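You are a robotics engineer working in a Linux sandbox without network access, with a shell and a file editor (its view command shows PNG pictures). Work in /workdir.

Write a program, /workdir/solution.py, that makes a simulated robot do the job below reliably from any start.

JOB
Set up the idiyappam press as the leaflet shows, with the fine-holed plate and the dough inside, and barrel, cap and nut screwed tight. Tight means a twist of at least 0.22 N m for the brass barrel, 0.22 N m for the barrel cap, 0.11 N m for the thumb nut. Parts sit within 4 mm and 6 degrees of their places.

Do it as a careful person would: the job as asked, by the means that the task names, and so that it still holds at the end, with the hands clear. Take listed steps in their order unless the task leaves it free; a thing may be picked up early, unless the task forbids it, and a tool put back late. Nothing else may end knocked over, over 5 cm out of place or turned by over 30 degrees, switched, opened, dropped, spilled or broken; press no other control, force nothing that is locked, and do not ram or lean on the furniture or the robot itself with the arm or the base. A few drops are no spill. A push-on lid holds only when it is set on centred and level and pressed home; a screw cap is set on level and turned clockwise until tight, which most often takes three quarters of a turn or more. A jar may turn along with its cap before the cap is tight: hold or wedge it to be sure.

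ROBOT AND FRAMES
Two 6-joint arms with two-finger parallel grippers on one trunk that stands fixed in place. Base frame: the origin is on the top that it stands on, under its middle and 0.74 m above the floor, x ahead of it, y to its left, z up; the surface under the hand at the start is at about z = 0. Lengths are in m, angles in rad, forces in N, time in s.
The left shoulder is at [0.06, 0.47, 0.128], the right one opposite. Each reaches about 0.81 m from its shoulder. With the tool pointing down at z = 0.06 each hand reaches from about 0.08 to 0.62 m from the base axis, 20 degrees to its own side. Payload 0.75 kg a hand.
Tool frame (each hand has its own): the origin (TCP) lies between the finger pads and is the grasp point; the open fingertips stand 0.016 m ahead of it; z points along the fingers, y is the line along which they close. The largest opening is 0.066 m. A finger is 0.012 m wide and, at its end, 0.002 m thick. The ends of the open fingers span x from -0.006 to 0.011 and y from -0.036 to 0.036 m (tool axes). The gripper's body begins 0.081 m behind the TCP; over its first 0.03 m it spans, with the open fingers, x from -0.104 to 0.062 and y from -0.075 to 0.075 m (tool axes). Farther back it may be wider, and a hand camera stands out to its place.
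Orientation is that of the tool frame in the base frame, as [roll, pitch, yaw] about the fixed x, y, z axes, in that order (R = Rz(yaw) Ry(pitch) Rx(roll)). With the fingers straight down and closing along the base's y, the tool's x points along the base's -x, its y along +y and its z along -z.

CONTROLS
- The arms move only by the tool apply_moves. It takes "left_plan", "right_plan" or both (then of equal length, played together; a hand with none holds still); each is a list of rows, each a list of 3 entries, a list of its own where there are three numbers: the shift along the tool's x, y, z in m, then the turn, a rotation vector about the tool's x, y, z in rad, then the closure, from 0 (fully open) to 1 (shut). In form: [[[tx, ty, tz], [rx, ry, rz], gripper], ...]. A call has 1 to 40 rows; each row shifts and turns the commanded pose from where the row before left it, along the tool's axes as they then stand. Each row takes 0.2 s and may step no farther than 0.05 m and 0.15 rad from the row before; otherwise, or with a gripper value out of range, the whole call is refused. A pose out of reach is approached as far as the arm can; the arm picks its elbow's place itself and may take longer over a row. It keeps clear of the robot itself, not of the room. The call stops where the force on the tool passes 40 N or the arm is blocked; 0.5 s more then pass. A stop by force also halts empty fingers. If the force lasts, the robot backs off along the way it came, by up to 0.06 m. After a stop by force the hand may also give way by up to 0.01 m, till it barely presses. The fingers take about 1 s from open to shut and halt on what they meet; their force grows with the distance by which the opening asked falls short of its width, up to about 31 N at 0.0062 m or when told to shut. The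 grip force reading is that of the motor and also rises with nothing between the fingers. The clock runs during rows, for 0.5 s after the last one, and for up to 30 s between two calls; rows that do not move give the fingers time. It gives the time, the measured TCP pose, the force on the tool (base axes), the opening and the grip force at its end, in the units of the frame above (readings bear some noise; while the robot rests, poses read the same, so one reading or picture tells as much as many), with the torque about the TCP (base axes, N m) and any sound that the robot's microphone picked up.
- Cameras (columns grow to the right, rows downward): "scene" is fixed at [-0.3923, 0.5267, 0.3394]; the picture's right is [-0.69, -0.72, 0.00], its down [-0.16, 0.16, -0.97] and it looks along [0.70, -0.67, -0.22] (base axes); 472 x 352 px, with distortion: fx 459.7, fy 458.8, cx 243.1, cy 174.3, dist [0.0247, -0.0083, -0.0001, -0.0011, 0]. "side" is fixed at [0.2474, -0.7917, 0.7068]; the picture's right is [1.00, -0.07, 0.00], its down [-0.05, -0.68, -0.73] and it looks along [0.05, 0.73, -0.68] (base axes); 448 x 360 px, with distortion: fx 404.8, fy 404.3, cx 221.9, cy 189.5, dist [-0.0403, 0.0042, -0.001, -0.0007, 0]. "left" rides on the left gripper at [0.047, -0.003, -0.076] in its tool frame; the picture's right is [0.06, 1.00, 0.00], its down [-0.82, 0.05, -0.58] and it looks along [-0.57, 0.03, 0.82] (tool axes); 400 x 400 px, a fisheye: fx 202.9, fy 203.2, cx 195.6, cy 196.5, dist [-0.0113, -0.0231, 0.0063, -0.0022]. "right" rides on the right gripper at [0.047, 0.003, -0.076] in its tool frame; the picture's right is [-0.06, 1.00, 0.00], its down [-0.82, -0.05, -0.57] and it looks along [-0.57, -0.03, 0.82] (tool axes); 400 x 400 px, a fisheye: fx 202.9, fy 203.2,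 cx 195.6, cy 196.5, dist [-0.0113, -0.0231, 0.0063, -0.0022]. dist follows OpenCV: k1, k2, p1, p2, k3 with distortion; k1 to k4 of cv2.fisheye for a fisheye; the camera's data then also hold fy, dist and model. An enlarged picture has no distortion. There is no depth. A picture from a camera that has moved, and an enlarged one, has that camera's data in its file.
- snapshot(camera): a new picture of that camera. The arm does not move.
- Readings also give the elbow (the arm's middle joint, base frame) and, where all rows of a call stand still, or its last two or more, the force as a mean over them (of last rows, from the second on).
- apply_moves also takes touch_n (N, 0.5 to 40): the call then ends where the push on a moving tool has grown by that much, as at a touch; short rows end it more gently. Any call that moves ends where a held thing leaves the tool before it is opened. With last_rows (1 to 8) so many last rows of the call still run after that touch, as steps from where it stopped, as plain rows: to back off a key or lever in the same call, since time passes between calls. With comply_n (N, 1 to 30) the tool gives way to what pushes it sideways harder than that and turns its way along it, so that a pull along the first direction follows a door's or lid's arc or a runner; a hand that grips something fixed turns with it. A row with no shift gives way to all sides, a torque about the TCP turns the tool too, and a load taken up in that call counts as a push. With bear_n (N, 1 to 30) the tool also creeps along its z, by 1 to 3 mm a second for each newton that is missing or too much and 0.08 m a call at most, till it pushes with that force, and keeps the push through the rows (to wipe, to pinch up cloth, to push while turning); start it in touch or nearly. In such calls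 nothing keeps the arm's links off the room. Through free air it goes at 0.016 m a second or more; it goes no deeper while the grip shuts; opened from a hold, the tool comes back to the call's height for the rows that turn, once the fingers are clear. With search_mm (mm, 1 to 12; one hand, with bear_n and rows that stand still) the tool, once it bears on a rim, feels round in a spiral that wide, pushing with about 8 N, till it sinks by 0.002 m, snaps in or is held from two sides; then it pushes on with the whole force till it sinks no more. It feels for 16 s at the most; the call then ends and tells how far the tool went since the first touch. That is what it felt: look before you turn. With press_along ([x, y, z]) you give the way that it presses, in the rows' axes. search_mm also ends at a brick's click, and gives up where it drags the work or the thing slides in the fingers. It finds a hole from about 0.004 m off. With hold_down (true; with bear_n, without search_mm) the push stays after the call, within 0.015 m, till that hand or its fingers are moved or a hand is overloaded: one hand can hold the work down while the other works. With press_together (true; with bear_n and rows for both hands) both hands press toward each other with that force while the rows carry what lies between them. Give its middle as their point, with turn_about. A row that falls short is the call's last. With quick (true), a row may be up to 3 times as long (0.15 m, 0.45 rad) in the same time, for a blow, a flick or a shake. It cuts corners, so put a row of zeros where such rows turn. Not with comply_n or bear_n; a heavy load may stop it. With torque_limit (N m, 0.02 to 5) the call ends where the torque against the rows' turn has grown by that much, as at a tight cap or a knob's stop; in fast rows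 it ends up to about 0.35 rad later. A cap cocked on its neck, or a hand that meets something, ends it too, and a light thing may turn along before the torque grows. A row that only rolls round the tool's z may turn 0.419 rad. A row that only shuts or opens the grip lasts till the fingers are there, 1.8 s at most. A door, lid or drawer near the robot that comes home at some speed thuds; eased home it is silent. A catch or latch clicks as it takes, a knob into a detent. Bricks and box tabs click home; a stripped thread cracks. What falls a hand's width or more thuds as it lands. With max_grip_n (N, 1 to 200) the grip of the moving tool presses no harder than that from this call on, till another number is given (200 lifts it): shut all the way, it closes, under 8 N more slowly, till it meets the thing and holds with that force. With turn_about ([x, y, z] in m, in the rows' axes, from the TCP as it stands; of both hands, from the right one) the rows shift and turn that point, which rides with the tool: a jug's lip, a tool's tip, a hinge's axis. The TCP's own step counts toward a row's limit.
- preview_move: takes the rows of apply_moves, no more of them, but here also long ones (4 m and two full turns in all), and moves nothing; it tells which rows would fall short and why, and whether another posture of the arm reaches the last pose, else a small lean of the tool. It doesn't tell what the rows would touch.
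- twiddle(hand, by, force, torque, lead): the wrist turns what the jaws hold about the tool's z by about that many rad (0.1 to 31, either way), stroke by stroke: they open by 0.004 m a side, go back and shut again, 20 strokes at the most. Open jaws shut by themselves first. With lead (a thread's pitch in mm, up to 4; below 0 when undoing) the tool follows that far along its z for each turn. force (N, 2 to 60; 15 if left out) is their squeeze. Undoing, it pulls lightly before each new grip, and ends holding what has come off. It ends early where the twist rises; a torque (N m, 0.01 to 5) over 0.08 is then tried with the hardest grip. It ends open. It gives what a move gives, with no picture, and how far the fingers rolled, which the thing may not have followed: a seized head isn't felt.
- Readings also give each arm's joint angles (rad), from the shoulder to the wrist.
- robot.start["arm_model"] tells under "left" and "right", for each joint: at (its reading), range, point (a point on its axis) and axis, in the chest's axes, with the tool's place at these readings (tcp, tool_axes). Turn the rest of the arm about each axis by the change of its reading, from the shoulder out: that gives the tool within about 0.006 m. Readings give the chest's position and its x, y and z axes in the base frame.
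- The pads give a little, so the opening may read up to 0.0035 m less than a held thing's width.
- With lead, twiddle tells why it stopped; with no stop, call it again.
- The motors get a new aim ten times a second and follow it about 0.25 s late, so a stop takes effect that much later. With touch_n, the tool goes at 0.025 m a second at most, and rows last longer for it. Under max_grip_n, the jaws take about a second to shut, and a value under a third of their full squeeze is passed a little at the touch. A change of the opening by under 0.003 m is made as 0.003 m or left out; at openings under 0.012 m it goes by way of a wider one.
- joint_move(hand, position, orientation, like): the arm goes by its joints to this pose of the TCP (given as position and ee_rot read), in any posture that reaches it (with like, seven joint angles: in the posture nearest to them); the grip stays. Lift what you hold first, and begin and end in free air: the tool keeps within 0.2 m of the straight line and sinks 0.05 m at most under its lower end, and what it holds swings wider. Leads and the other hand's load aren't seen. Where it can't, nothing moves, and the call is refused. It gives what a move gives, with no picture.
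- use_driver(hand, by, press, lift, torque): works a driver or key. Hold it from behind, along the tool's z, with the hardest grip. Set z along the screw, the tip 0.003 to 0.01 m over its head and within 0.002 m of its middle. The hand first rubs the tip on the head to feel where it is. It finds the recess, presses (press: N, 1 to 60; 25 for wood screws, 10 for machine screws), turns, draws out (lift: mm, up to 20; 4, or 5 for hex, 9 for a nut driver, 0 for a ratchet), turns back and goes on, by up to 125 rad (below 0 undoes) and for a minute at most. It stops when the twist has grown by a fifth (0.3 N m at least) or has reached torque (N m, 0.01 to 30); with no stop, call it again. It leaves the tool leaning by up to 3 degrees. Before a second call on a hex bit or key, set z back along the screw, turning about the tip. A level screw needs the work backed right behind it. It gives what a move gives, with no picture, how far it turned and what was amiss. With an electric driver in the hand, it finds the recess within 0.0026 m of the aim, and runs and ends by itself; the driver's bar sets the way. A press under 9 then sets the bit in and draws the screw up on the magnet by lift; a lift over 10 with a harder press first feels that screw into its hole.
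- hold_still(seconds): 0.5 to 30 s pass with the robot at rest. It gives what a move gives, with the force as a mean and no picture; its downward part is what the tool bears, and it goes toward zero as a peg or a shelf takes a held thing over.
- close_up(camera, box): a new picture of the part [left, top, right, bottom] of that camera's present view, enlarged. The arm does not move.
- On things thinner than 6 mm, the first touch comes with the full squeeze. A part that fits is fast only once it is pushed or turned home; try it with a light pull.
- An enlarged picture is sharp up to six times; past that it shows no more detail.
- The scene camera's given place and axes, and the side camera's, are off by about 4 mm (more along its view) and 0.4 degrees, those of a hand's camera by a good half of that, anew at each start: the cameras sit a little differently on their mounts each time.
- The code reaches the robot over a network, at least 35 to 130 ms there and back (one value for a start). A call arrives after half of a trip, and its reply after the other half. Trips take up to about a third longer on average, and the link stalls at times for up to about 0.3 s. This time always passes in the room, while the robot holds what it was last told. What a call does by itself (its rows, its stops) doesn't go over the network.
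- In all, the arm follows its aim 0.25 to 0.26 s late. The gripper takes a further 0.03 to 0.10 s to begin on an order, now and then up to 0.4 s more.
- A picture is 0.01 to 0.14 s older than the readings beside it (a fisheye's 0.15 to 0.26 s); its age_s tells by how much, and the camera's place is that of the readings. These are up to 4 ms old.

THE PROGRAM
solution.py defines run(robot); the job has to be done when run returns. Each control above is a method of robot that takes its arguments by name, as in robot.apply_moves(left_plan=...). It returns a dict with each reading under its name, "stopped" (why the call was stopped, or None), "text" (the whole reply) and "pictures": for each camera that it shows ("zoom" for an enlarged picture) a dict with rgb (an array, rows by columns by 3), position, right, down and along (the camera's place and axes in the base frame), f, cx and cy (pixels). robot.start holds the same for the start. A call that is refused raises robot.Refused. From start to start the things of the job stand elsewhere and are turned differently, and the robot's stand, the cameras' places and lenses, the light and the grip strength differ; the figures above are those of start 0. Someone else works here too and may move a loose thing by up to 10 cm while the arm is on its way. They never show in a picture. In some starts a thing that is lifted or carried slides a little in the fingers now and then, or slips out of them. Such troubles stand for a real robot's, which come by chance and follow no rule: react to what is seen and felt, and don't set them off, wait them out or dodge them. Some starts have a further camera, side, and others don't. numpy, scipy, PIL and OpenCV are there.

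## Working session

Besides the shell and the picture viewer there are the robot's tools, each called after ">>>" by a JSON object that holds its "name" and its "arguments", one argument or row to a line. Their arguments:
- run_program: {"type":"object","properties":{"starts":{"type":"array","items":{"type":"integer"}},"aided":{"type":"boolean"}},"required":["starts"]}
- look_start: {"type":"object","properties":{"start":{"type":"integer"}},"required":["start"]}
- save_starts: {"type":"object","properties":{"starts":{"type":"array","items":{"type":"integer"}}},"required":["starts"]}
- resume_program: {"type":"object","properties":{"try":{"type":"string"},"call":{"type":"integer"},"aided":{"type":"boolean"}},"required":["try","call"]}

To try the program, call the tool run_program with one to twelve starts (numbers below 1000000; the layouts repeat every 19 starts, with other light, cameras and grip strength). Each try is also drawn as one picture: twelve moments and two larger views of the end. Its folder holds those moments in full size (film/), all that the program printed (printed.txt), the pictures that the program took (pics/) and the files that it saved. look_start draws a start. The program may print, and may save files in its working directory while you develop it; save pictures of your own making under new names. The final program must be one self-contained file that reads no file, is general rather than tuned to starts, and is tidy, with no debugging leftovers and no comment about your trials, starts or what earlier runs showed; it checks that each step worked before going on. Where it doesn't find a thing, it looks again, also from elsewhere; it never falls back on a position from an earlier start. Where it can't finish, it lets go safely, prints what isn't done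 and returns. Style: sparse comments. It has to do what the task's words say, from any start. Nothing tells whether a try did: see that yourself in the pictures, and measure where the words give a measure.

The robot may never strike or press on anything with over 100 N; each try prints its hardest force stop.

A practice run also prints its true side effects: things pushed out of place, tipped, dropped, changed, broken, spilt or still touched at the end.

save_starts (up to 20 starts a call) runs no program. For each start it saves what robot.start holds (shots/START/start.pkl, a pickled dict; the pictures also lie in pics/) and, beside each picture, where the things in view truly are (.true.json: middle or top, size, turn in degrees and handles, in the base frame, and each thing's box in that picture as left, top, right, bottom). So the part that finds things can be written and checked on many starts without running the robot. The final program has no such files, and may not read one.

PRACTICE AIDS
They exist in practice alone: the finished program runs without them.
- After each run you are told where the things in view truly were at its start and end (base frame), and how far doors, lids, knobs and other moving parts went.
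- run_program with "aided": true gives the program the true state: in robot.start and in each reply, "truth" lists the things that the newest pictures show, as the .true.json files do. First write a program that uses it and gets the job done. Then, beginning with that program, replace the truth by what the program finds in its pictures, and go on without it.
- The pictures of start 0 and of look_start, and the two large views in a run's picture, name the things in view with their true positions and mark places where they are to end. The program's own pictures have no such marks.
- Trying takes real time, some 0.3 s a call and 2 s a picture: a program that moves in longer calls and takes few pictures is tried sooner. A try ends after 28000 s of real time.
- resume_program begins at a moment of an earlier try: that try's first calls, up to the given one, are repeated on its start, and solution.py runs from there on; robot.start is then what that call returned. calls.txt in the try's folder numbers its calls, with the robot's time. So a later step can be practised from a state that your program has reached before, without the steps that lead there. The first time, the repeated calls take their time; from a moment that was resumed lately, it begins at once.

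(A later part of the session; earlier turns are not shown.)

```bash
cd /workdir && ls -la . src dev && wc -l src/*.py && cat src/a_math.py src/b_shapes.py src/c_things.py
```

```text
.:
total 100
drwxr-xr-x  8 agent agent  4096 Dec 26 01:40 .
drwxr-xr-x 22 root  root   4096 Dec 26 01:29 ..
drwxr-xr-x  4 agent agent  4096 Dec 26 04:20 dev
drwxr-xr-x  2 agent agent  4096 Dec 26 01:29 pics
drwxr-xr-x 47 agent agent  4096 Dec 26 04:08 runs
drwxr-xr-x 21 agent agent  4096 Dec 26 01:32 shots
-rw-r--r--  1 agent agent 67326 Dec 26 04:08 solution.py
drwxr-xr-x  2 agent agent  4096 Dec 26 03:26 src
drwxr-xr-x  3 agent agent  4096 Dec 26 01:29 start0

dev:
total 732
drwxr-xr-x 4 agent agent   4096 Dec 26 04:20 .
drwxr-xr-x 8 agent agent   4096 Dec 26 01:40 ..
drwxr-xr-x 2 agent agent   4096 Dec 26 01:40 __pycache__
-rw-r--r-- 1 agent agent    248 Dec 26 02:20 build.py
-rw-r--r-- 1 agent agent 527832 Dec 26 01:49 cal005.pkl
-rw-r--r-- 1 agent agent   8385 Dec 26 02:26 cal011.pkl
-rw-r--r-- 1 agent agent   4066 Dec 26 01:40 kin0.py
-rw-r--r-- 1 agent agent    597 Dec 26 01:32 layouts.py
-rw-r--r-- 1 agent agent    755 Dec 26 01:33 mont.py
-rw-r--r-- 1 agent agent    482 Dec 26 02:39 o_a.py
-rw-r--r-- 1 agent agent    981 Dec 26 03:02 o_b.py
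-rw-r--r-- 1 agent agent   1453 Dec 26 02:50 o_c.py
-rw-r--r-- 1 agent agent    772 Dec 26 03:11 o_d.py
-rw-r--r-- 1 agent agent   4606 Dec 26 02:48 o_dev.py
-rw-r--r-- 1 agent agent    810 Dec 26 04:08 o_e.py
-rw-r--r-- 1 agent agent    973 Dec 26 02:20 o_log.py
-rw-r--r-- 1 agent agent   1954 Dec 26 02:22 o_survey.py
-rw-r--r-- 1 agent agent   1439 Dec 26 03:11 o_x.py
-rw-r--r-- 1 agent agent   3895 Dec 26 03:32 off.py
drwxr-xr-x 2 agent agent   4096 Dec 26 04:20 src_v1
-rw-r--r-- 1 agent agent    484 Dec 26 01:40 t1.py
-rw-r--r-- 1 agent agent   1067 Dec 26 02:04 t10.py
-rw-r--r-- 1 agent agent    968 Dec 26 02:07 t11.py
-rw-r--r-- 1 agent agent    791 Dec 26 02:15 t12.py
-rw-r--r-- 1 agent agent    656 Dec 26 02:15 t13.py
-rw-r--r-- 1 agent agent   1681 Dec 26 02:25 t14.py
-rw-r--r-- 1 agent agent   1924 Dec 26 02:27 t15.py
-rw-r--r-- 1 agent agent    634 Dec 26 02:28 t16.py
-rw-r--r-- 1 agent agent   1662 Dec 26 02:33 t17.py
-rw-r--r-- 1 agent agent    477 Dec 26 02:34 t18.py
-rw-r--r-- 1 agent agent   1505 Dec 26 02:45 t19.py
-rw-r--r-- 1 agent agent    689 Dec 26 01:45 t2.py
-rw-r--r-- 1 agent agent    551 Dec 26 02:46 t20.py
-rw-r--r-- 1 agent agent    273 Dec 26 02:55 t21.py
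-rw-r--r-- 1 agent agent   3849 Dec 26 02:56 t22.py
-rw-r--r-- 1 agent agent    563 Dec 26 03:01 t23.py
-rw-r--r-- 1 agent agent    585 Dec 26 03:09 t24.py
-rw-r--r-- 1 agent agent   1681 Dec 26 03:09 t25.py
-rw-r--r-- 1 agent agent    765 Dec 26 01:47 t3.py
-rw-r--r-- 1 agent agent    803 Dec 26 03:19 t30.py
-rw-r--r-- 1 agent agent    413 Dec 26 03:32 t31.py
-rw-r--r-- 1 agent agent    300 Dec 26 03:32 t32.py
-rw-r--r-- 1 agent agent    780 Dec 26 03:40 t33.py
-rw-r--r-- 1 agent agent   1169 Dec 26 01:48 t4.py
-rw-r--r-- 1 agent agent   1181 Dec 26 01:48 t5.py
-rw-r--r-- 1 agent agent   2182 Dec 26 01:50 t6.py
-rw-r--r-- 1 agent agent   4483 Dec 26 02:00 t7.py
-rw-r--r-- 1 agent agent   2031 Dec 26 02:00 t8.py
-rw-r--r-- 1 agent agent    578 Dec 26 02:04 t9.py
-rw-r--r-- 1 agent agent   5037 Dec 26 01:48 vis0.py

src:
total 108
drwxr-xr-x 2 agent agent  4096 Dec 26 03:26 .
drwxr-xr-x 8 agent agent  4096 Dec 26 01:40 ..
-rw-r--r-- 1 agent agent  2750 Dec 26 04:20 a_math.py
-rw-r--r-- 1 agent agent  6496 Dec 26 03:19 b_shapes.py
-rw-r--r-- 1 agent agent  6937 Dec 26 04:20 c_things.py
-rw-r--r-- 1 agent agent  8370 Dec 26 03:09 d_view.py
-rw-r--r-- 1 agent agent  7559 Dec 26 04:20 e_arm.py
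-rw-r--r-- 1 agent agent  5839 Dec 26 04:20 f_room.py
-rw-r--r-- 1 agent agent  9059 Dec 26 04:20 g_find.py
-rw-r--r-- 1 agent agent  8759 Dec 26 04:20 h_cell.py
-rw-r--r-- 1 agent agent  4866 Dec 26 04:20 i_plan.py
-rw-r--r-- 1 agent agent 19370 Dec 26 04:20 j_job.py
  121 src/a_math.py
  148 src/b_shapes.py
  117 src/c_things.py
  157 src/d_view.py
  165 src/e_arm.py
  117 src/f_room.py
  179 src/g_find.py
  188 src/h_cell.py
   99 src/i_plan.py
  411 src/j_job.py
 1702 total
"""Sets up the idiyappam press: plate, barrel, dough, plunger, cap, handle and nut, in the leaflet's order.

Things are found and measured by fitting their shapes to the hand cameras' pictures. Poses are 4 x 4 matrices in
the base frame, in metres; shapes are written in millimetres.
"""
import contextlib
import functools
import itertools

import cv2
import numpy as np
from scipy.optimize import least_squares
from scipy.spatial import KDTree
from scipy.spatial.transform import Rotation

MM = 0.001
DEG = np.pi / 180
UP = np.array([0.0, 0.0, 1.0])
norm, inverse = np.linalg.norm, np.linalg.inv


class Trouble(Exception):
    """A step did not work out."""


# ---------------------------------------------------------------- geometry

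def rot_x(a):
    c, s = np.cos(a), np.sin(a)
    return np.array([[1, 0, 0], [0, c, -s], [0, s, c]])


def rot_y(a):
    c, s = np.cos(a), np.sin(a)
    return np.array([[c, 0, s], [0, 1, 0], [-s, 0, c]])


def rot_z(a):
    c, s = np.cos(a), np.sin(a)
    return np.array([[c, -s, 0], [s, c, 0], [0, 0, 1]])


def rot_exp(w):
    return cv2.Rodrigues(np.array(w, float))[0]


def rot_log(R):
    return Rotation.from_matrix(R).as_rotvec()


def pose(p=(0, 0, 0), R=None):
    T = np.eye(4)
    T[:3, 3] = p
    if R is not None:
        T[:3, :3] = R
    return T


def spin(a):
    return pose(R=rot_z(a))


def apply(T, P):
    return np.asarray(P) @ T[:3, :3].T + T[:3, 3]


def nudge(T, x):
    """Shifts T by x[:3] and turns it about its own origin by x[3:], both in the outer frame's axes."""
    return pose(T[:3, 3] + x[:3], rot_exp(x[3:]) @ T[:3, :3])


def gap(A, B):
    """The nudge that takes B to A."""
    return np.r_[A[:3, 3] - B[:3, 3], rot_log(A[:3, :3] @ B[:3, :3].T)]


def shifted(T, d):
    return pose(T[:3, 3] + d, T[:3, :3])


def backed(T, distance):
    return shifted(T, -distance * T[:3, 2])


def unit(v):
    return v / (norm(v, axis=-1, keepdims=True) + 1e-12)


def wrap(a, period=2 * np.pi):
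    return (a + period / 2) % period - period / 2


def swing(a, b):
    """The least rotation that takes direction a to direction b."""
    w = np.cross(a, b)
    if norm(w) < 1e-9:
        return np.eye(3) if a @ b > 0 else rot_exp(np.pi * unit(np.cross(a, [0.3, 0.5, 0.8])))
    return rot_exp(unit(w) * np.arctan2(norm(w), a @ b))


def heading(v):
    return np.arctan2(v[1], v[0])


def lean(T):
    return np.arccos(np.clip(T[2, 2], -1, 1))


def apart(A, B):
    return norm(A[:2, 3] - B[:2, 3])


def around(n):
    return np.arange(n) * 2 * np.pi / n


def line(A, B, step):
    """Poses on the straight way from A to B, without A."""
    d = gap(B, A)
    n = int(max(norm(d[:3]) / step, norm(d[3:]) / 0.12)) + 1
    return [nudge(A, d * k / n) for k in range(1, n + 1)]


# ---------------------------------------------------------------- shapes

def segment(a, b, normal, step):
    n = max(2, int(norm(b - a) / step))
    t = (np.arange(n)[:, None] + 0.5) / n
    return a + t * (b - a), np.tile(unit(b - a), (n, 1)), np.tile(normal, (n, 1)), np.ones(n)


def circle(radius, step):
    a = around(max(8, int(2 * np.pi * radius / step)))
    return np.c_[np.cos(a), np.sin(a), 0 * a]


class Lathe:
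    """A body of revolution: a closed, anticlockwise outline of (r, z); a third entry weights a faint edge."""

    def __init__(self, outline):
        self.P = np.array([p[:2] for p in outline], float) * MM
        self.weight = np.array([p[2] if len(p) > 2 else 1.0 for p in outline]) * (self.P[:, 0] > 0)
        self.D = np.roll(self.P, -1, 0) - self.P
        self.N = unit(self.D[:, ::-1] * [1, -1])

    def surface(self, step):
        rings = [p + t * d for p, d in zip(self.P, self.D) for t in np.arange(0, 1, step / norm(d))]
        return np.concatenate([r * circle(r, step) + z * UP for r, z in rings if r > 0])

    def edges(self, eye, step):
        out = []
        corner = unit(self.N + np.roll(self.N, 1, 0))
        for (r, z), (nr, nz), w in zip(self.P, corner, self.weight):
            if w > 0:
                e = circle(r, step)
                out.append((r * e + z * UP, np.cross(UP, e), nr * e + nz * UP, np.full(len(e), w)))
        for (r, z), (dr, dz), (nr, nz) in zip(self.P, self.D, self.N):
            k = (r * nr - nz * (eye[2] - z)) / (nr * np.hypot(eye[0], eye[1]) + 1e-12)
            if nr > 0.2 and abs(k) < 1 and abs(dz) > 2 * MM:
                for a in heading(eye) + np.arccos(k) * np.array([-1, 1]):
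                    e = np.array([np.cos(a), np.sin(a), 0])
                    out.append(segment(r * e + z * UP, (r + dr) * e + (z + dz) * UP, nr * e + nz * UP, step))
        return out

    def hit(self, O, V):
        """How far along each ray O + t V it first meets the surface."""
        first = np.full(len(O), np.inf)
        a0, b0, c0 = (V[:, :2] ** 2).sum(1), (O[:, :2] * V[:, :2]).sum(1), (O[:, :2] ** 2).sum(1)
        for (r, z), (dr, dz) in zip(self.P, self.D):
            if abs(dz) < 1e-7:
                t = (z - O[:, 2]) / (V[:, 2] + 1e-15)
                rr = c0 + t * (2 * b0 + t * a0)
                ok = (t > 0) & (rr >= min(r, r + dr) ** 2) & (rr <= max(r, r + dr) ** 2)
                first = np.where(ok, np.minimum(first, t), first)
            elif r > 0 or dr > 0:
                u, v = r + dr / dz * (O[:, 2] - z), dr / dz * V[:, 2]
                a, b, c = a0 - v * v + 1e-15, b0 - u * v, c0 - u * u
                disc = b * b - a * c
                for t in (-b + np.sqrt(np.maximum(disc, 0)) * np.array([[-1], [1]])) / a:
                    s = (O[:, 2] + t * V[:, 2] - z) / dz
                    first = np.where((disc > 0) & (t > 0) & (s >= 0) & (s <= 1), np.minimum(first, t), first)
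        return first


class Block:
    """A box between two corners, with an optional square hole along z."""

    def __init__(self, low, high, hole=0.0):
        self.low, self.high, self.hole = np.array(low) * MM, np.array(high) * MM, hole * MM

    def surface(self, step):
        ticks = [np.linspace(a, b, int((b - a) / step) + 2) for a, b in zip(self.low, self.high)]
        return np.stack(np.meshgrid(*ticks), -1).reshape(-1, 3)

    def edges(self, eye, step):
        out = []
        boxes = [(self.low, self.high, 1, step)]
        if self.hole:
            h = self.hole / 2
            boxes.append((np.array([-h, -h, self.low[2]]), np.array([h, h, self.high[2]]), -1, step / 2))
        for low, high, side, ds in boxes:
            for axis in range(3):
                for signs in itertools.product((-1, 1), repeat=2):
                    n = np.insert(np.array(signs, float), axis, 0)
                    a, b = np.where(n > 0, high, low), np.where(n < 0, low, high)
                    out.append(segment(a, b, unit(n * [side, side, 1]), ds))
        return out

    def hit(self, O, V):
        V = np.where(np.abs(V) < 1e-9, 1e-9, V)
        a, b = (self.low - O) / V, (self.high - O) / V
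        enter, leave = np.maximum(np.minimum(a, b).max(1), 0), np.maximum(a, b).min(1)
        ok = leave > enter
        if self.hole:
            ends = [np.abs((O + t[:, None] * V)[:, :2]).max(1) < self.hole / 2 for t in (enter, leave)]
            ok &= ~(ends[0] & ends[1])
        return np.where(ok, enter, np.inf)


class Wire:
    """Bare edges from corner to corner."""

    def __init__(self, corners):
        self.corners = np.array(corners) * MM

    def surface(self, step):
        return self.corners

    def edges(self, eye, step):
        return [segment(a, b, UP, step) for a, b in zip(self.corners, self.corners[1:])]

    def hit(self, O, V):
        return np.full(len(O), np.inf)


def rod(a, b, radius):
    a, b = np.array(a, float), np.array(b, float)
    length = norm(b - a)
    return Lathe([(0, 0), (radius, 0, 0), (radius, length, 0), (0, length)]), pose(a * MM, swing(UP, unit(b - a)))


class Shape:
    """Solids, each alone or paired with its pose in the shape's frame."""

    def __init__(self, *solids, grain=9):
        self.solids = [s if isinstance(s, tuple) else (s, np.eye(4)) for s in solids]
        self.pieces = [apply(T, solid.surface(grain * MM)) for solid, T in self.solids]
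        self.points = np.concatenate(self.pieces)
        self.middle = (self.points.min(0) + self.points.max(0)) / 2
        self.radius = norm(self.points - self.middle, axis=1).max() + 2 * MM
        self.tree = KDTree(self.points)

    def edges(self, eye, step):
        """Points, tangents, outward normals and weights of the creases and outlines."""
        parts = []
        for solid, T in self.solids:
            R = T[:3, :3].T
            parts += [(apply(T, p), t @ R, n @ R, w) for p, t, n, w in solid.edges(apply(inverse(T), eye), step)]
        return [np.concatenate(column) for column in zip(*parts)]

    def hit(self, T, O, V):
        """The first hit along each ray, with the shape standing at T."""
        O, V = np.broadcast_to(apply(inverse(T), O), V.shape), V @ T[:3, :3]
        first = np.full(len(V), np.inf)
        near = norm(np.cross(self.middle - O, unit(V)), axis=1) < self.radius
        if near.any():
            first[near] = np.min([solid.hit(apply(inverse(S), O[near]), V[near] @ inverse(S)[:3, :3].T)
                                  for solid, S in self.solids], axis=0)
        return first


# ---------------------------------------------------------------- things

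RING = Lathe([(62, 1), (80, 1), (80, 9, 0.5), (78, 11, 0.5), (62, 11)])
HEAD = Lathe([(19, 51), (36, 51), (36, 60), (27.5, 60, 0.2), (27.5, 71, 0.6), (26.5, 72, 0.6), (24.6, 72), (24.6, 68),
              (19, 68)])
LEGS = [rod(rot_z(a) @ upper, rot_z(a) @ lower, 4.9) for a in around(3) + np.pi / 2
        for upper, lower in (((37, 0, 53), (61, 0, 43.5)), ((68, 0, 32), (71, 0, 12)))]
PLATE = Lathe([(0, 0), (22, 0), (23, 1), (23, 7), (22, 8), (0, 8)])
BARREL = Lathe([(29, 0), (31.5, 0), (31.5, 19), (29.5, 21), (24.5, 21, 0.5), (24.5, 79), (23.5, 80, 0.6),
                (22, 80, 0.6), (21, 79), (21, 16.6), (29, 16.6)])
DOUGH = Lathe([(0, 0), (16.1, 0), (19.35, 3), (19.35, 42), (16.1, 45), (0, 45)])
DISC = Lathe([(0, 0), (19.4, 0), (20.35, 0.9), (20.35, 8.65), (6, 11.8), (0, 11.8)])
STEM = [Lathe([(0, 11.8), (6, 11.8, 0), (6, 78), (0, 78)]), Block((-3.48, -3.48, 78), (3.48, 3.48, 91.9)),
        Lathe([(0, 91.9), (2.97, 91.9, 0), (2.97, 103.5, 0.5), (2, 105), (0, 105)])]
CAP = Lathe([(26, 0), (28.5, 0), (28.5, 15.5), (27, 17), (12, 17, 0.5), (12, 23), (11, 24), (6.6, 24), (6.6, 14),
             (26, 14)])
HANDLE = Block((-69.7, -11.9, 0.2), (69.7, 11.9, 15.8), hole=8.3)
NUT = Lathe([(0, 0), (14.05, 0), (14.05, 12), (11, 16.1, 0.3), (0, 19)])
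BOARD = Block((-117.5, -30, 0), (117.5, 30, 12))
SAUCER = Lathe([(0, 0), (30, 0, 0), (48, 9.5, 0.5), (47.5, 11), (30, 4.5, 0.3), (0, 4.5)])
SHEET = Block((-210, 0, 0), (210, 2, 326)), pose((0, -0.0965, 0), rot_x(-35.7 * DEG))
OPENING, FINGER_REACH = 0.066, 0.016
FINGER_END = np.array([(-2 * MM, 0, FINGER_REACH), (9 * MM, 0, FINGER_REACH)])
SAUCER_FLOOR, PEG_TOP, PEGS = 4.5 * MM, 22 * MM, (0, -0.08, 0.08)


class Thing:
    """A thing on the table; patch is the part of it that has its colour, period its symmetry about its axis."""

    def __init__(self, name, colour, patch, others=(), period=0.0, grain=9):
        self.name, self.colour, self.period = name, colour, period
        self.patch, self.shape = Shape(*patch, grain=grain), Shape(*patch, *others, grain=grain)
        self.rests = [np.eye(4)]
        self.T = None

    def add_rests(self, *tilts):
        for tilt in tilts:
            T = pose(R=rot_y(tilt * DEG))
            middle = apply(T, self.shape.middle)
            self.rests.append(shifted(T, -np.r_[middle[:2], apply(T, self.shape.points)[:, 2].min()]))

    def centre(self, T=None):
        return apply(self.T if T is None else T, self.shape.middle)


class Part(Thing):
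    """A thing that is handled; it ends `seat` above the table.

    It is gripped across `width` at `height` on its axis, with the fingertips down to `tips`, and put on with
    the hand leaning by `slant` degrees at the most; the hand is clear of it `away` farther back.
    A thread is given as the height at which it starts, its pitch and the twist that makes it tight.
    """

    def __init__(self, name, colour, patch, others=(), *, seat, width, height, tips, slant=0, away=60, squeeze=200,
                 give=5, rim=0, thread=(0, 0, 0), period=0.0, tilts=()):
        super().__init__(name, colour, patch, others, period)
        self.seat, self.width, self.height, self.tips = seat * MM, width * MM, height * MM, tips * MM
        self.slant, self.away, self.squeeze, self.give, self.rim = slant * DEG, away * MM, squeeze, give * MM, rim * MM
        self.rise, self.pitch, self.torque = thread[0] * MM, thread[1] * MM, thread[2]
        self.opening = min(OPENING, self.width + 22 * MM)
        self.length = self.shape.points[:, 2].max()
        self.host = None
        self.add_rests(*tilts)

    def grip(self, turn, tilt):
        """The tool's pose in the part's frame."""
        height, depth = self.height, FINGER_REACH - (self.height - self.tips)
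        if abs(tilt) > 40 * DEG:
            height, depth = min(height, 0.56 * self.length), min(depth + 2 * MM, 11 * MM)
        beside = 3 * MM if tilt or (self.slant and not self.torque) else 0
        return spin(turn) @ pose(height * UP, rot_y(np.pi + tilt)) @ pose((-beside, 0, -depth))

    def drop(self, G):
        """How far above its seat the part is let go: on its thread, or so that the fingers stay off a rim."""
        tips = apply(G, FINGER_END)[:, 2].min()
        return max(self.rim + 1.5 * MM - tips - self.seat, self.rise - MM)

    def fills(self, width):
        return -self.give < width - self.width < 2.5 * MM


class Kit:
    """Everything on the table. The parts are listed in the order in which they go on, each lined up on its host."""

    def __init__(self):
        self.stand = Part("stand", "brass", [HEAD, *LEGS], [RING], seat=0, width=55, height=67.5, tips=62.5,
                          slant=30, period=2 * np.pi / 3)
        self.plate = Part("fine-holed plate", "brass", [PLATE], seat=68, width=46, height=6, tips=3.5, slant=15,
                          rim=72)
        self.barrel = Part("barrel", "brass", [BARREL], seat=60, width=49, height=65, tips=55, slant=75,
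                           thread=(8, 3.2, 0.22), tilts=(96.9, 180))
        self.dough = Part("dough", "bright", [DOUGH], seat=76, width=38.7, height=36, tips=30, slant=30, squeeze=3,
                          give=12, rim=140, tilts=(90,))
        self.plunger = Part("plunger", "brass", [DISC], STEM, seat=121, width=12, height=66, tips=58, slant=30,
                            period=np.pi / 2, tilts=(100.5,))
        self.cap = Part("cap", "brass", [CAP], seat=128, width=57, height=11.5, tips=7, away=96,
                        thread=(8, 3.2, 0.22), tilts=(90, 180))
        self.handle = Part("handle", "wood", [HANDLE], seat=199, width=24, height=9, tips=4, away=35, period=np.pi)
        self.nut = Part("nut", "brass", [NUT], seat=215, width=28.4, height=8, tips=4, away=22,
                        thread=(5.5, 1, 0.11), tilts=(90, 180))
        self.parts = [self.plate, self.barrel, self.dough, self.plunger, self.cap, self.handle, self.nut]
        for part, host in zip(self.parts, [self.stand] * 2 + [self.barrel] * 3 + [self.plunger, self.handle]):
            part.host = host
        self.leaflet = Thing("leaflet", "pale", [SHEET], grain=16)
        self.rest = Thing("plate rest", "warm", [BOARD], period=np.pi)
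        self.saucer = Thing("saucer", "bright", [SAUCER])
        self.dish = Thing("dough on its saucer", "bright", [SAUCER, (DOUGH, pose(SAUCER_FLOOR * UP))])
        self.spares = [Thing("spare plate", "brass", [PLATE]) for _ in range(2)]
        self.things = [self.stand, *self.parts, self.leaflet, self.rest, self.saucer, *self.spares]

    def press(self, parts):
        """The stand with these parts on it, as one thing."""
        brass = [(solid, pose(part.seat * UP) @ T) for part in (self.stand, *parts) if part.colour == "brass"
                 for solid, T in part.patch.solids]
        return Thing("press", "brass", brass, [RING], self.stand.period)
```

```bash
cd /workdir && cat src/d_view.py src/e_arm.py
```

```text
# ---------------------------------------------------------------- pictures

# Convex pieces of the finger on the +y side, y counted from its pad.
FINGER = [np.array(piece) * MM for piece in (
    [(8.5, 0, 16), (-1.3, 0, 16), (8.5, 2, 16), (-1.3, 2, 16), (19.5, 6, -37), (19.5, 25, -37), (-27, 7, -55)],
    [(22, 7, -40), (26, 7, -50), (26, 32, -50), (24, 32, -60), (24, 7, -60), (20, 32, -37), (-27, 7, -55),
     (-13, 6, -71), (10, 32, -71)])]
FINGERTIP = np.array([(-10.6, 2.46, -10), (-1.29, -0.15, 15.62), (8.52, -0.06, 15.87), (8.37, 1.53, 16.29),
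                      (13.7, 12.9, -10)])
FINE = (3, 2, 1.4, 1, 0.8)
WIDE = (12, 8, 5, *FINE)


class View:
    """A hand camera's picture, with the arm's joint angles and opening at that time."""

    def __init__(self, picture, arm):
        self.rgb, self.arm, self.q, self.width = picture["rgb"], arm, arm.q, arm.width
        self.size = np.array(self.rgb.shape[1::-1])
        self.focal = np.array([picture["f"], picture.get("fy", picture["f"])])
        self.middle = np.array([picture["cx"], picture["cy"]])
        self.fisheye = np.array(picture["dist"]) if picture.get("model") == "fisheye" else None
        lab = cv2.cvtColor(self.rgb.astype(np.float32) / 255, cv2.COLOR_RGB2Lab)
        self.lab = cv2.GaussianBlur(lab, (0, 0), 0.7)
        self.gx, self.gy = cv2.Scharr(self.lab, -1, 1, 0) / 32, cv2.Scharr(self.lab, -1, 0, 1) / 32
        self.place()
        hue, saturation, value = cv2.split(cv2.cvtColor(self.rgb.astype(np.float32) / 255, cv2.COLOR_RGB2HSV))
        warm = (saturation > 0.45) & (value > 0.1) & (hue > 5) & (hue < 65)
        light = self.lab[..., 0]
        table = np.percentile(light[self.free], 40) if self.free.any() else 0
        nearby = cv2.medianBlur(light.astype(np.uint8), min(int(self.focal[0] / 4) * 2 + 1, 255))
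        self.colours = {"brass": warm & (hue > 30), "wood": warm & (hue <= 30), "warm": warm,
                        "pale": (light > table + 14) & (saturation < 0.3),
                        "bright": (light > np.maximum(nearby + 4, table + 9)) & (saturation < 0.3)}

    def place(self):
        """Sets the camera's pose and the mask of usable pixels from the arm's present calibration."""
        self.tool = self.arm.tool_at(self.q)
        self.T = self.tool @ self.arm.mount
        self.eye = self.T[:3, 3]
        free = np.ones(self.rgb.shape[:2], np.uint8)
        for piece, side in itertools.product(FINGER, (-1, 1)):
            corners = (piece + [0, self.width / 2, 0]) * [1, side, 1]
            uv = self.project(apply(self.tool, corners))
            cv2.fillConvexPoly(free, cv2.convexHull(np.clip(uv, -3e4, 3e4).astype(np.int32)), 0)
        free = cv2.erode(free, np.ones((3, 3), np.uint8), iterations=int(2 + self.focal[0] / 100))
        self.free = free > 0
        if self.fisheye is not None:
            rows, columns = np.indices(free.shape)
            self.free &= (np.hypot(columns - self.middle[0], rows - self.middle[1]) < 205) & (rows < 340)

    def project(self, P):
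        P = (P - self.eye) @ self.T[:3, :3]
        if self.fisheye is None:
            return P[:, :2] / np.maximum(P[:, 2:], MM) * self.focal + self.middle
        r = np.hypot(P[:, 0], P[:, 1]) + 1e-12
        angle = np.minimum(np.arctan2(r, P[:, 2]), 1.5)
        bent = angle * np.polyval(np.r_[self.fisheye[::-1], 1], angle ** 2)
        return P[:, :2] * (bent / r)[:, None] * self.focal + self.middle

    def rays(self, uv):
        xy = (uv - self.middle) / self.focal
        if self.fisheye is not None:
            xy = cv2.fisheye.undistortPoints(xy[None], np.eye(3), self.fisheye)[0]
        return unit(np.c_[xy, np.ones(len(xy))]) @ self.T[:3, :3].T

    def at_height(self, uv, z):
        rays = self.rays(np.reshape(uv, (-1, 2)))
        return self.eye + rays * (z - self.eye[2]) / np.minimum(rays[:, 2:], -1e-3)

    def sample(self, mask, uv):
        inside = ((uv > 3) & (uv < self.size - 4)).all(1)
        u, v = np.where(inside[:, None], uv, 0).round().astype(int).T
        return inside & mask[v, u]

    def edges_near(self, P, tangents, reach):
        """For each point, the offsets and strengths of the picture's edges that run along its tangent."""
        uv = self.project(P)
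        along = unit(self.project(P + tangents * 1e-4) - uv)
        across = along[:, ::-1] * [1, -1]
        d = np.arange(-reach, reach + 0.1, 0.5)
        gx = gy = 0
        for k in (-1.2, 0, 1.2):
            where = (uv[:, None] + d[:, None] * across[:, None] + k * along[:, None]).astype(np.float32)
            gx = gx + cv2.remap(self.gx, where, None, cv2.INTER_CUBIC) / 3
            gy = gy + cv2.remap(self.gy, where, None, cv2.INTER_CUBIC) / 3
        slope, stray = (norm(gx * e[:, 0, None, None] + gy * e[:, 1, None, None], axis=2) for e in (across, along))
        a, b, c = slope[:, :-2], slope[:, 1:-1], slope[:, 2:]
        peak = np.where((b > a) & (b >= c) & (b > 2 * stray[:, 1:-1]), b, 0)
        offset = d[1:-1] + 0.25 * (a - c) / np.minimum(a - 2 * b + c, -1e-6)
        best = np.argsort(-peak, 1)[:, :4]
        peak = np.take_along_axis(peak, best, 1)
        return uv, across, np.take_along_axis(offset, best, 1), peak ** 2 / (peak ** 2 + 4)

    def visible_edges(self, shape, T, hiders):
        step = 5 * norm(apply(T, shape.middle) - self.eye) / self.focal[0]
        X, tangents, normals, weights = shape.edges(apply(inverse(T), self.eye), step)
        P = apply(T, X + 0.15 * MM * normals)
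        seen = self.sample(self.free, self.project(P))
        for other, S in [(shape, T), *hiders]:
            seen[seen] = other.hit(S, P[seen], self.eye - P[seen]) > 1
        return X[seen], tangents[seen], weights[seen]


class Fit:
    """Moves a shape till its edges lie on those in the views.

    spread is how far it may stray from the guess, in shifts and turns along the given axes.
    """

    def __init__(self, views, shape, guess, spread, hiders=(), blurs=FINE, axes=np.eye(3)):
        self.T, self.quality = guess, 0.0
        root = np.kron(np.eye(2), axes) / spread
        prior = root @ root.T
        for blur in blurs:
            found = [edges for edges in (self.edges(view, shape, hiders, blur) for view in views) if edges]
            if not found:
                self.quality = 0.0
                return
            J, weights, offsets, strengths = (np.concatenate(column) for column in zip(*found))
            step, back = np.zeros(6), gap(guess, self.T)
            for _ in range(8):
                vote = strengths * np.exp(-0.5 * ((offsets - (J @ step)[:, None]) / blur) ** 2)
                total = vote.sum(1)
                trust = weights * total / (total + 0.15)
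                weighted = J * trust[:, None] / blur ** 2
                self.information = J.T @ weighted
                wanted = (vote * offsets).sum(1) / (total + 1e-9)
                step = np.linalg.solve(self.information + prior, weighted.T @ wanted + prior @ back)
            self.T, self.quality = nudge(self.T, step), trust.sum() / weights.sum()

    def edges(self, view, shape, hiders, blur):
        """How the shape's visible edge points move across the picture with its pose, and the edges near them."""
        X, tangents, weights = view.visible_edges(shape, self.T, hiders)
        if len(X) < 6:
            return None
        P = apply(self.T, X)
        uv, across, offsets, strengths = view.edges_near(P, tangents @ self.T[:3, :3].T, int(2.5 * blur + 2))
        G = np.stack([((view.project(P + e * 1e-5) - uv) * across).sum(1) / 1e-5 for e in np.eye(3)], 1)
        return np.c_[G, np.cross(P - self.T[:3, 3], G)], weights, offsets, strengths


def best_fit(views, shape, guess, spread, hiders=(), axes=np.eye(3), good=0.7):
    """Fits from the guess and from poses round it, till one fit is good."""
    steps = np.kron(np.eye(2), axes) * spread
    loosest = [steps[:, i] for i in np.argsort(-norm(steps, axis=0) * ([1] * 3 + [shape.radius] * 2 + [0]))[:3]]
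    tries = [(0, FINE), (0, WIDE[2:]), (0, WIDE)] + [(k * d, WIDE[1:]) for d in loosest for k in (-0.6, 0.6)]
    best = None
    for step, blurs in tries:
        fit = Fit(views, shape, nudge(guess, step + np.zeros(6)), spread, hiders, blurs, axes)
        if best is None or fit.quality > best.quality:
            best = fit
        if best.quality > good:
            break
    return best


# ---------------------------------------------------------------- arms

UPPER_ARM, FOREARM, HAND, ELBOW_BEND = 0.3059, 0.300, 0.1997, 0.196
JOINT_LOW = np.array([-1.3, -1.75, 0.45, -2.98, 0.15, -2.98])
JOINT_HIGH = np.array([1.322, 1.17, 3.0, 2.98, 2.16, 2.98])
SLACK = np.array([0.025, 0.05, 0.2, 0.12, 0.12, 0.12])
DOWN = rot_y(np.pi)


def camera_pose(picture):
    axes = np.array([picture["right"], picture["down"], picture["along"]]).T
    return pose(picture["position"], Rotation.from_matrix(axes).as_matrix())


class Arm:
    """One arm. Joint angles are as read; tool poses are true ones, by way of the calibration."""

    def __init__(self, robot, side):
        self.robot, self.side, self.sign = robot, side, 1 if side == "right" else -1
        self.shoulder = np.array([0.06, -0.47 * self.sign, 0.128])
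        self.offsets = np.zeros(6)
        self.aim = None
        self.lead, self.trim = np.zeros(6), np.zeros(6)
        self.closure, self.load, self.in_hand, self.taken_from = 0.0, None, None, None
        self.read(robot.start)
        self.lens = robot.start["pictures"][side]
        self.mount = self.seen_mount = inverse(self.tool) @ camera_pose(self.lens)

    def chain(self, q):
        """Elbow, wrist and tool pose at the joint angles q."""
        base = rot_z(self.sign * q[0])
        fore = base @ rot_y(q[1] + q[2])
        elbow = self.shoulder + UPPER_ARM * (base @ rot_y(q[1] + ELBOW_BEND))[:, 2]
        wrist = elbow + FOREARM * fore[:, 2]
        R = fore @ rot_z(self.sign * q[3]) @ rot_y(q[4]) @ rot_z(self.sign * q[5])
        return elbow, wrist, pose(wrist + HAND * R[:, 2], R)

    def angles(self, T):
        w = T[:3, 3] - HAND * T[:3, 2] - self.shoulder
        c = np.clip((w @ w - UPPER_ARM ** 2 - FOREARM ** 2) / (2 * UPPER_ARM * FOREARM), -1, 1)
        bend = np.arccos(c)
        rise = np.arctan2(np.hypot(w[0], w[1]), w[2]) - np.arctan2(FOREARM * np.sin(bend), UPPER_ARM + FOREARM * c)
        M = (rot_z(heading(w)) @ rot_y(rise + bend)).T @ T[:3, :3]
        return np.array([self.sign * heading(w), rise - ELBOW_BEND, bend + ELBOW_BEND,
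                         self.sign * heading(M[:, 2]), lean(M), self.sign * np.arctan2(M[2, 1], -M[2, 0])])

    def tool_at(self, q):
        return self.chain(q + self.offsets)[2]

    def reach(self, T, slack=1.0):
        """The joint angles for the tool pose T, or None."""
        q = self.angles(T) - self.offsets
        return q if ((q > JOINT_LOW + slack * SLACK) & (q < JOINT_HIGH - slack * SLACK)).all() else None

    def read(self, reply):
        self.reply = reply
        R = Rotation.from_euler("xyz", reply[self.side + "_ee_rot"]).as_matrix()
        self.q = self.angles(pose(reply[self.side + "_position"], R))
        self.tool = self.tool_at(self.q)
        self.width = reply[self.side + "_gripper_width"]
        if self.load:
            self.load.T = self.tool @ self.in_hand

    def holding(self, T):
        """The tool pose that has the load at T."""
        return T @ inverse(self.in_hand)

    def pull(self, q):
        """How far the command has to lie beyond q to make up for sag and friction."""
        fore = FOREARM * np.sin(q[1] + q[2])
        span = fore + UPPER_ARM * np.sin(q[1] + ELBOW_BEND)
        sag = np.array([0, -38 * span, -27 * fore, 0, 0, 0])
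        friction = np.array([2.5, 3 + 22 * abs(span), 5.2, 2.5, 2.8, 2])
        return (sag + friction * self.lead) * 1e-3 + self.trim

    def take_aim(self):
        """Puts the commanded pose, unknown after a stop, where the arm stands."""
        self.lead = np.zeros(6)
        q = self.q + self.pull(self.q)
        aim = self.chain(q)[2]
        self.read(self.robot.joint_move(
            hand=self.side, position=aim[:3, 3].tolist(), like=np.insert(q, 2, 0).tolist(),
            orientation=Rotation.from_matrix(aim[:3, :3]).as_euler("xyz").tolist()))
        self.aim = aim

    def play(self, steps, **options):
        """Plays steps in the tool's frame; tells whether the call was stopped."""
        rows = [[S[:3, 3].tolist(), rot_log(S[:3, :3]).tolist(), self.closure] for S in steps]
        aim, self.aim = self.aim, None
        for i in range(0, len(rows), 40):
            self.read(self.robot.apply_moves(**{self.side + "_plan": rows[i:i + 40]}, **options))
            if self.reply["stopped"] or "out of reach" in self.reply["text"]:
                return True
        if aim is not None:
            self.aim = functools.reduce(np.matmul, steps, aim)
        return False

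    def follow(self, path, rest=0, free=True):
        """Goes through the postures; in free air, what it misses the last one by is learnt."""
        if self.aim is None:
            self.take_aim()
        aims, last = [self.aim], self.q
        for q in path:
            self.lead = np.clip(self.lead + (q - last) / 0.002, -1, 1)
            last = q
            aims += line(aims[-1], self.chain(q + self.pull(q))[2], 0.048)
        stopped = self.play([inverse(A) @ B for A, B in zip(aims, aims[1:])] + [np.eye(4)] * rest)
        if stopped or np.abs(last - self.q)[:3].max() > 0.08:
            self.aim = None
            raise Trouble(f"the {self.side} arm was stopped on its way")
        if self.load and not self.load.fills(self.width):
            raise Trouble(f"the {self.load.name} has slipped out of the fingers")
        if free:
            self.trim += 0.3 * np.clip(last - self.q, -0.02, 0.02)

    def relax(self):
        """Eases the command, so that the arm neither pushes nor creeps."""
        self.lead = np.zeros(6)
        self.follow([self.q], free=False)

    def roll(self, angle, step, pitch=0.0, push=0.0, **options):
        """Turns the tool clockwise about its own axis, along a thread; tells whether it was stopped."""
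        n = int(abs(angle) / step) + 1
        turns = [pose(pitch * angle / (2 * np.pi * n) * UP, rot_z(angle / n))] * n
        return self.play([pose(push * UP)] + turns, **options)

    def trace(self, poses, **options):
        path = [self.reach(T, 0) for T in poses]
        if any(q is None for q in path) or np.abs(np.diff([self.q] + path, axis=0)).max() > 0.6:
            raise Trouble(f"the {self.side} arm cannot go straight to its place")
        self.follow(path, **options)

    def slide(self, T, step=0.015, **options):
        self.trace(line(self.tool, T, step), **options)

    def settle(self, T, within, tries=6):
        """Moves to T and corrects till the tool is that near to it, sideways."""
        for _ in range(tries):
            self.slide(T)
            miss = gap(T, self.tool)
            if norm(miss[:3] * [1, 1, 0.5]) < within:
                break

    def open_to(self, width, rest=0):
        self.closure = float(np.clip(1 - width / OPENING, 0, 1))
        self.play([np.eye(4)] * (1 + rest))

    def shut(self, force):
        self.closure = 1.0
        self.play([np.eye(4)] * 3, max_grip_n=force)

    def snapshot(self):
        return View(self.robot.snapshot(camera=self.side)["pictures"][self.side], self)

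    def close_up(self, points, border):
        """An enlarged picture of the points and a border round them."""
        whole = View(self.lens, self)
        uv = whole.project(points)
        border = border * whole.focal[0] / norm(points.mean(0) - whole.eye)
        low = np.clip(uv.min(0) - border, 0, whole.size - 30)
        high = np.clip(uv.max(0) + border, low + 30, whole.size)
        reply = self.robot.close_up(camera=self.side, box=[int(v) for v in (*low, *high)])
        return View(reply["pictures"]["zoom"], self)
```

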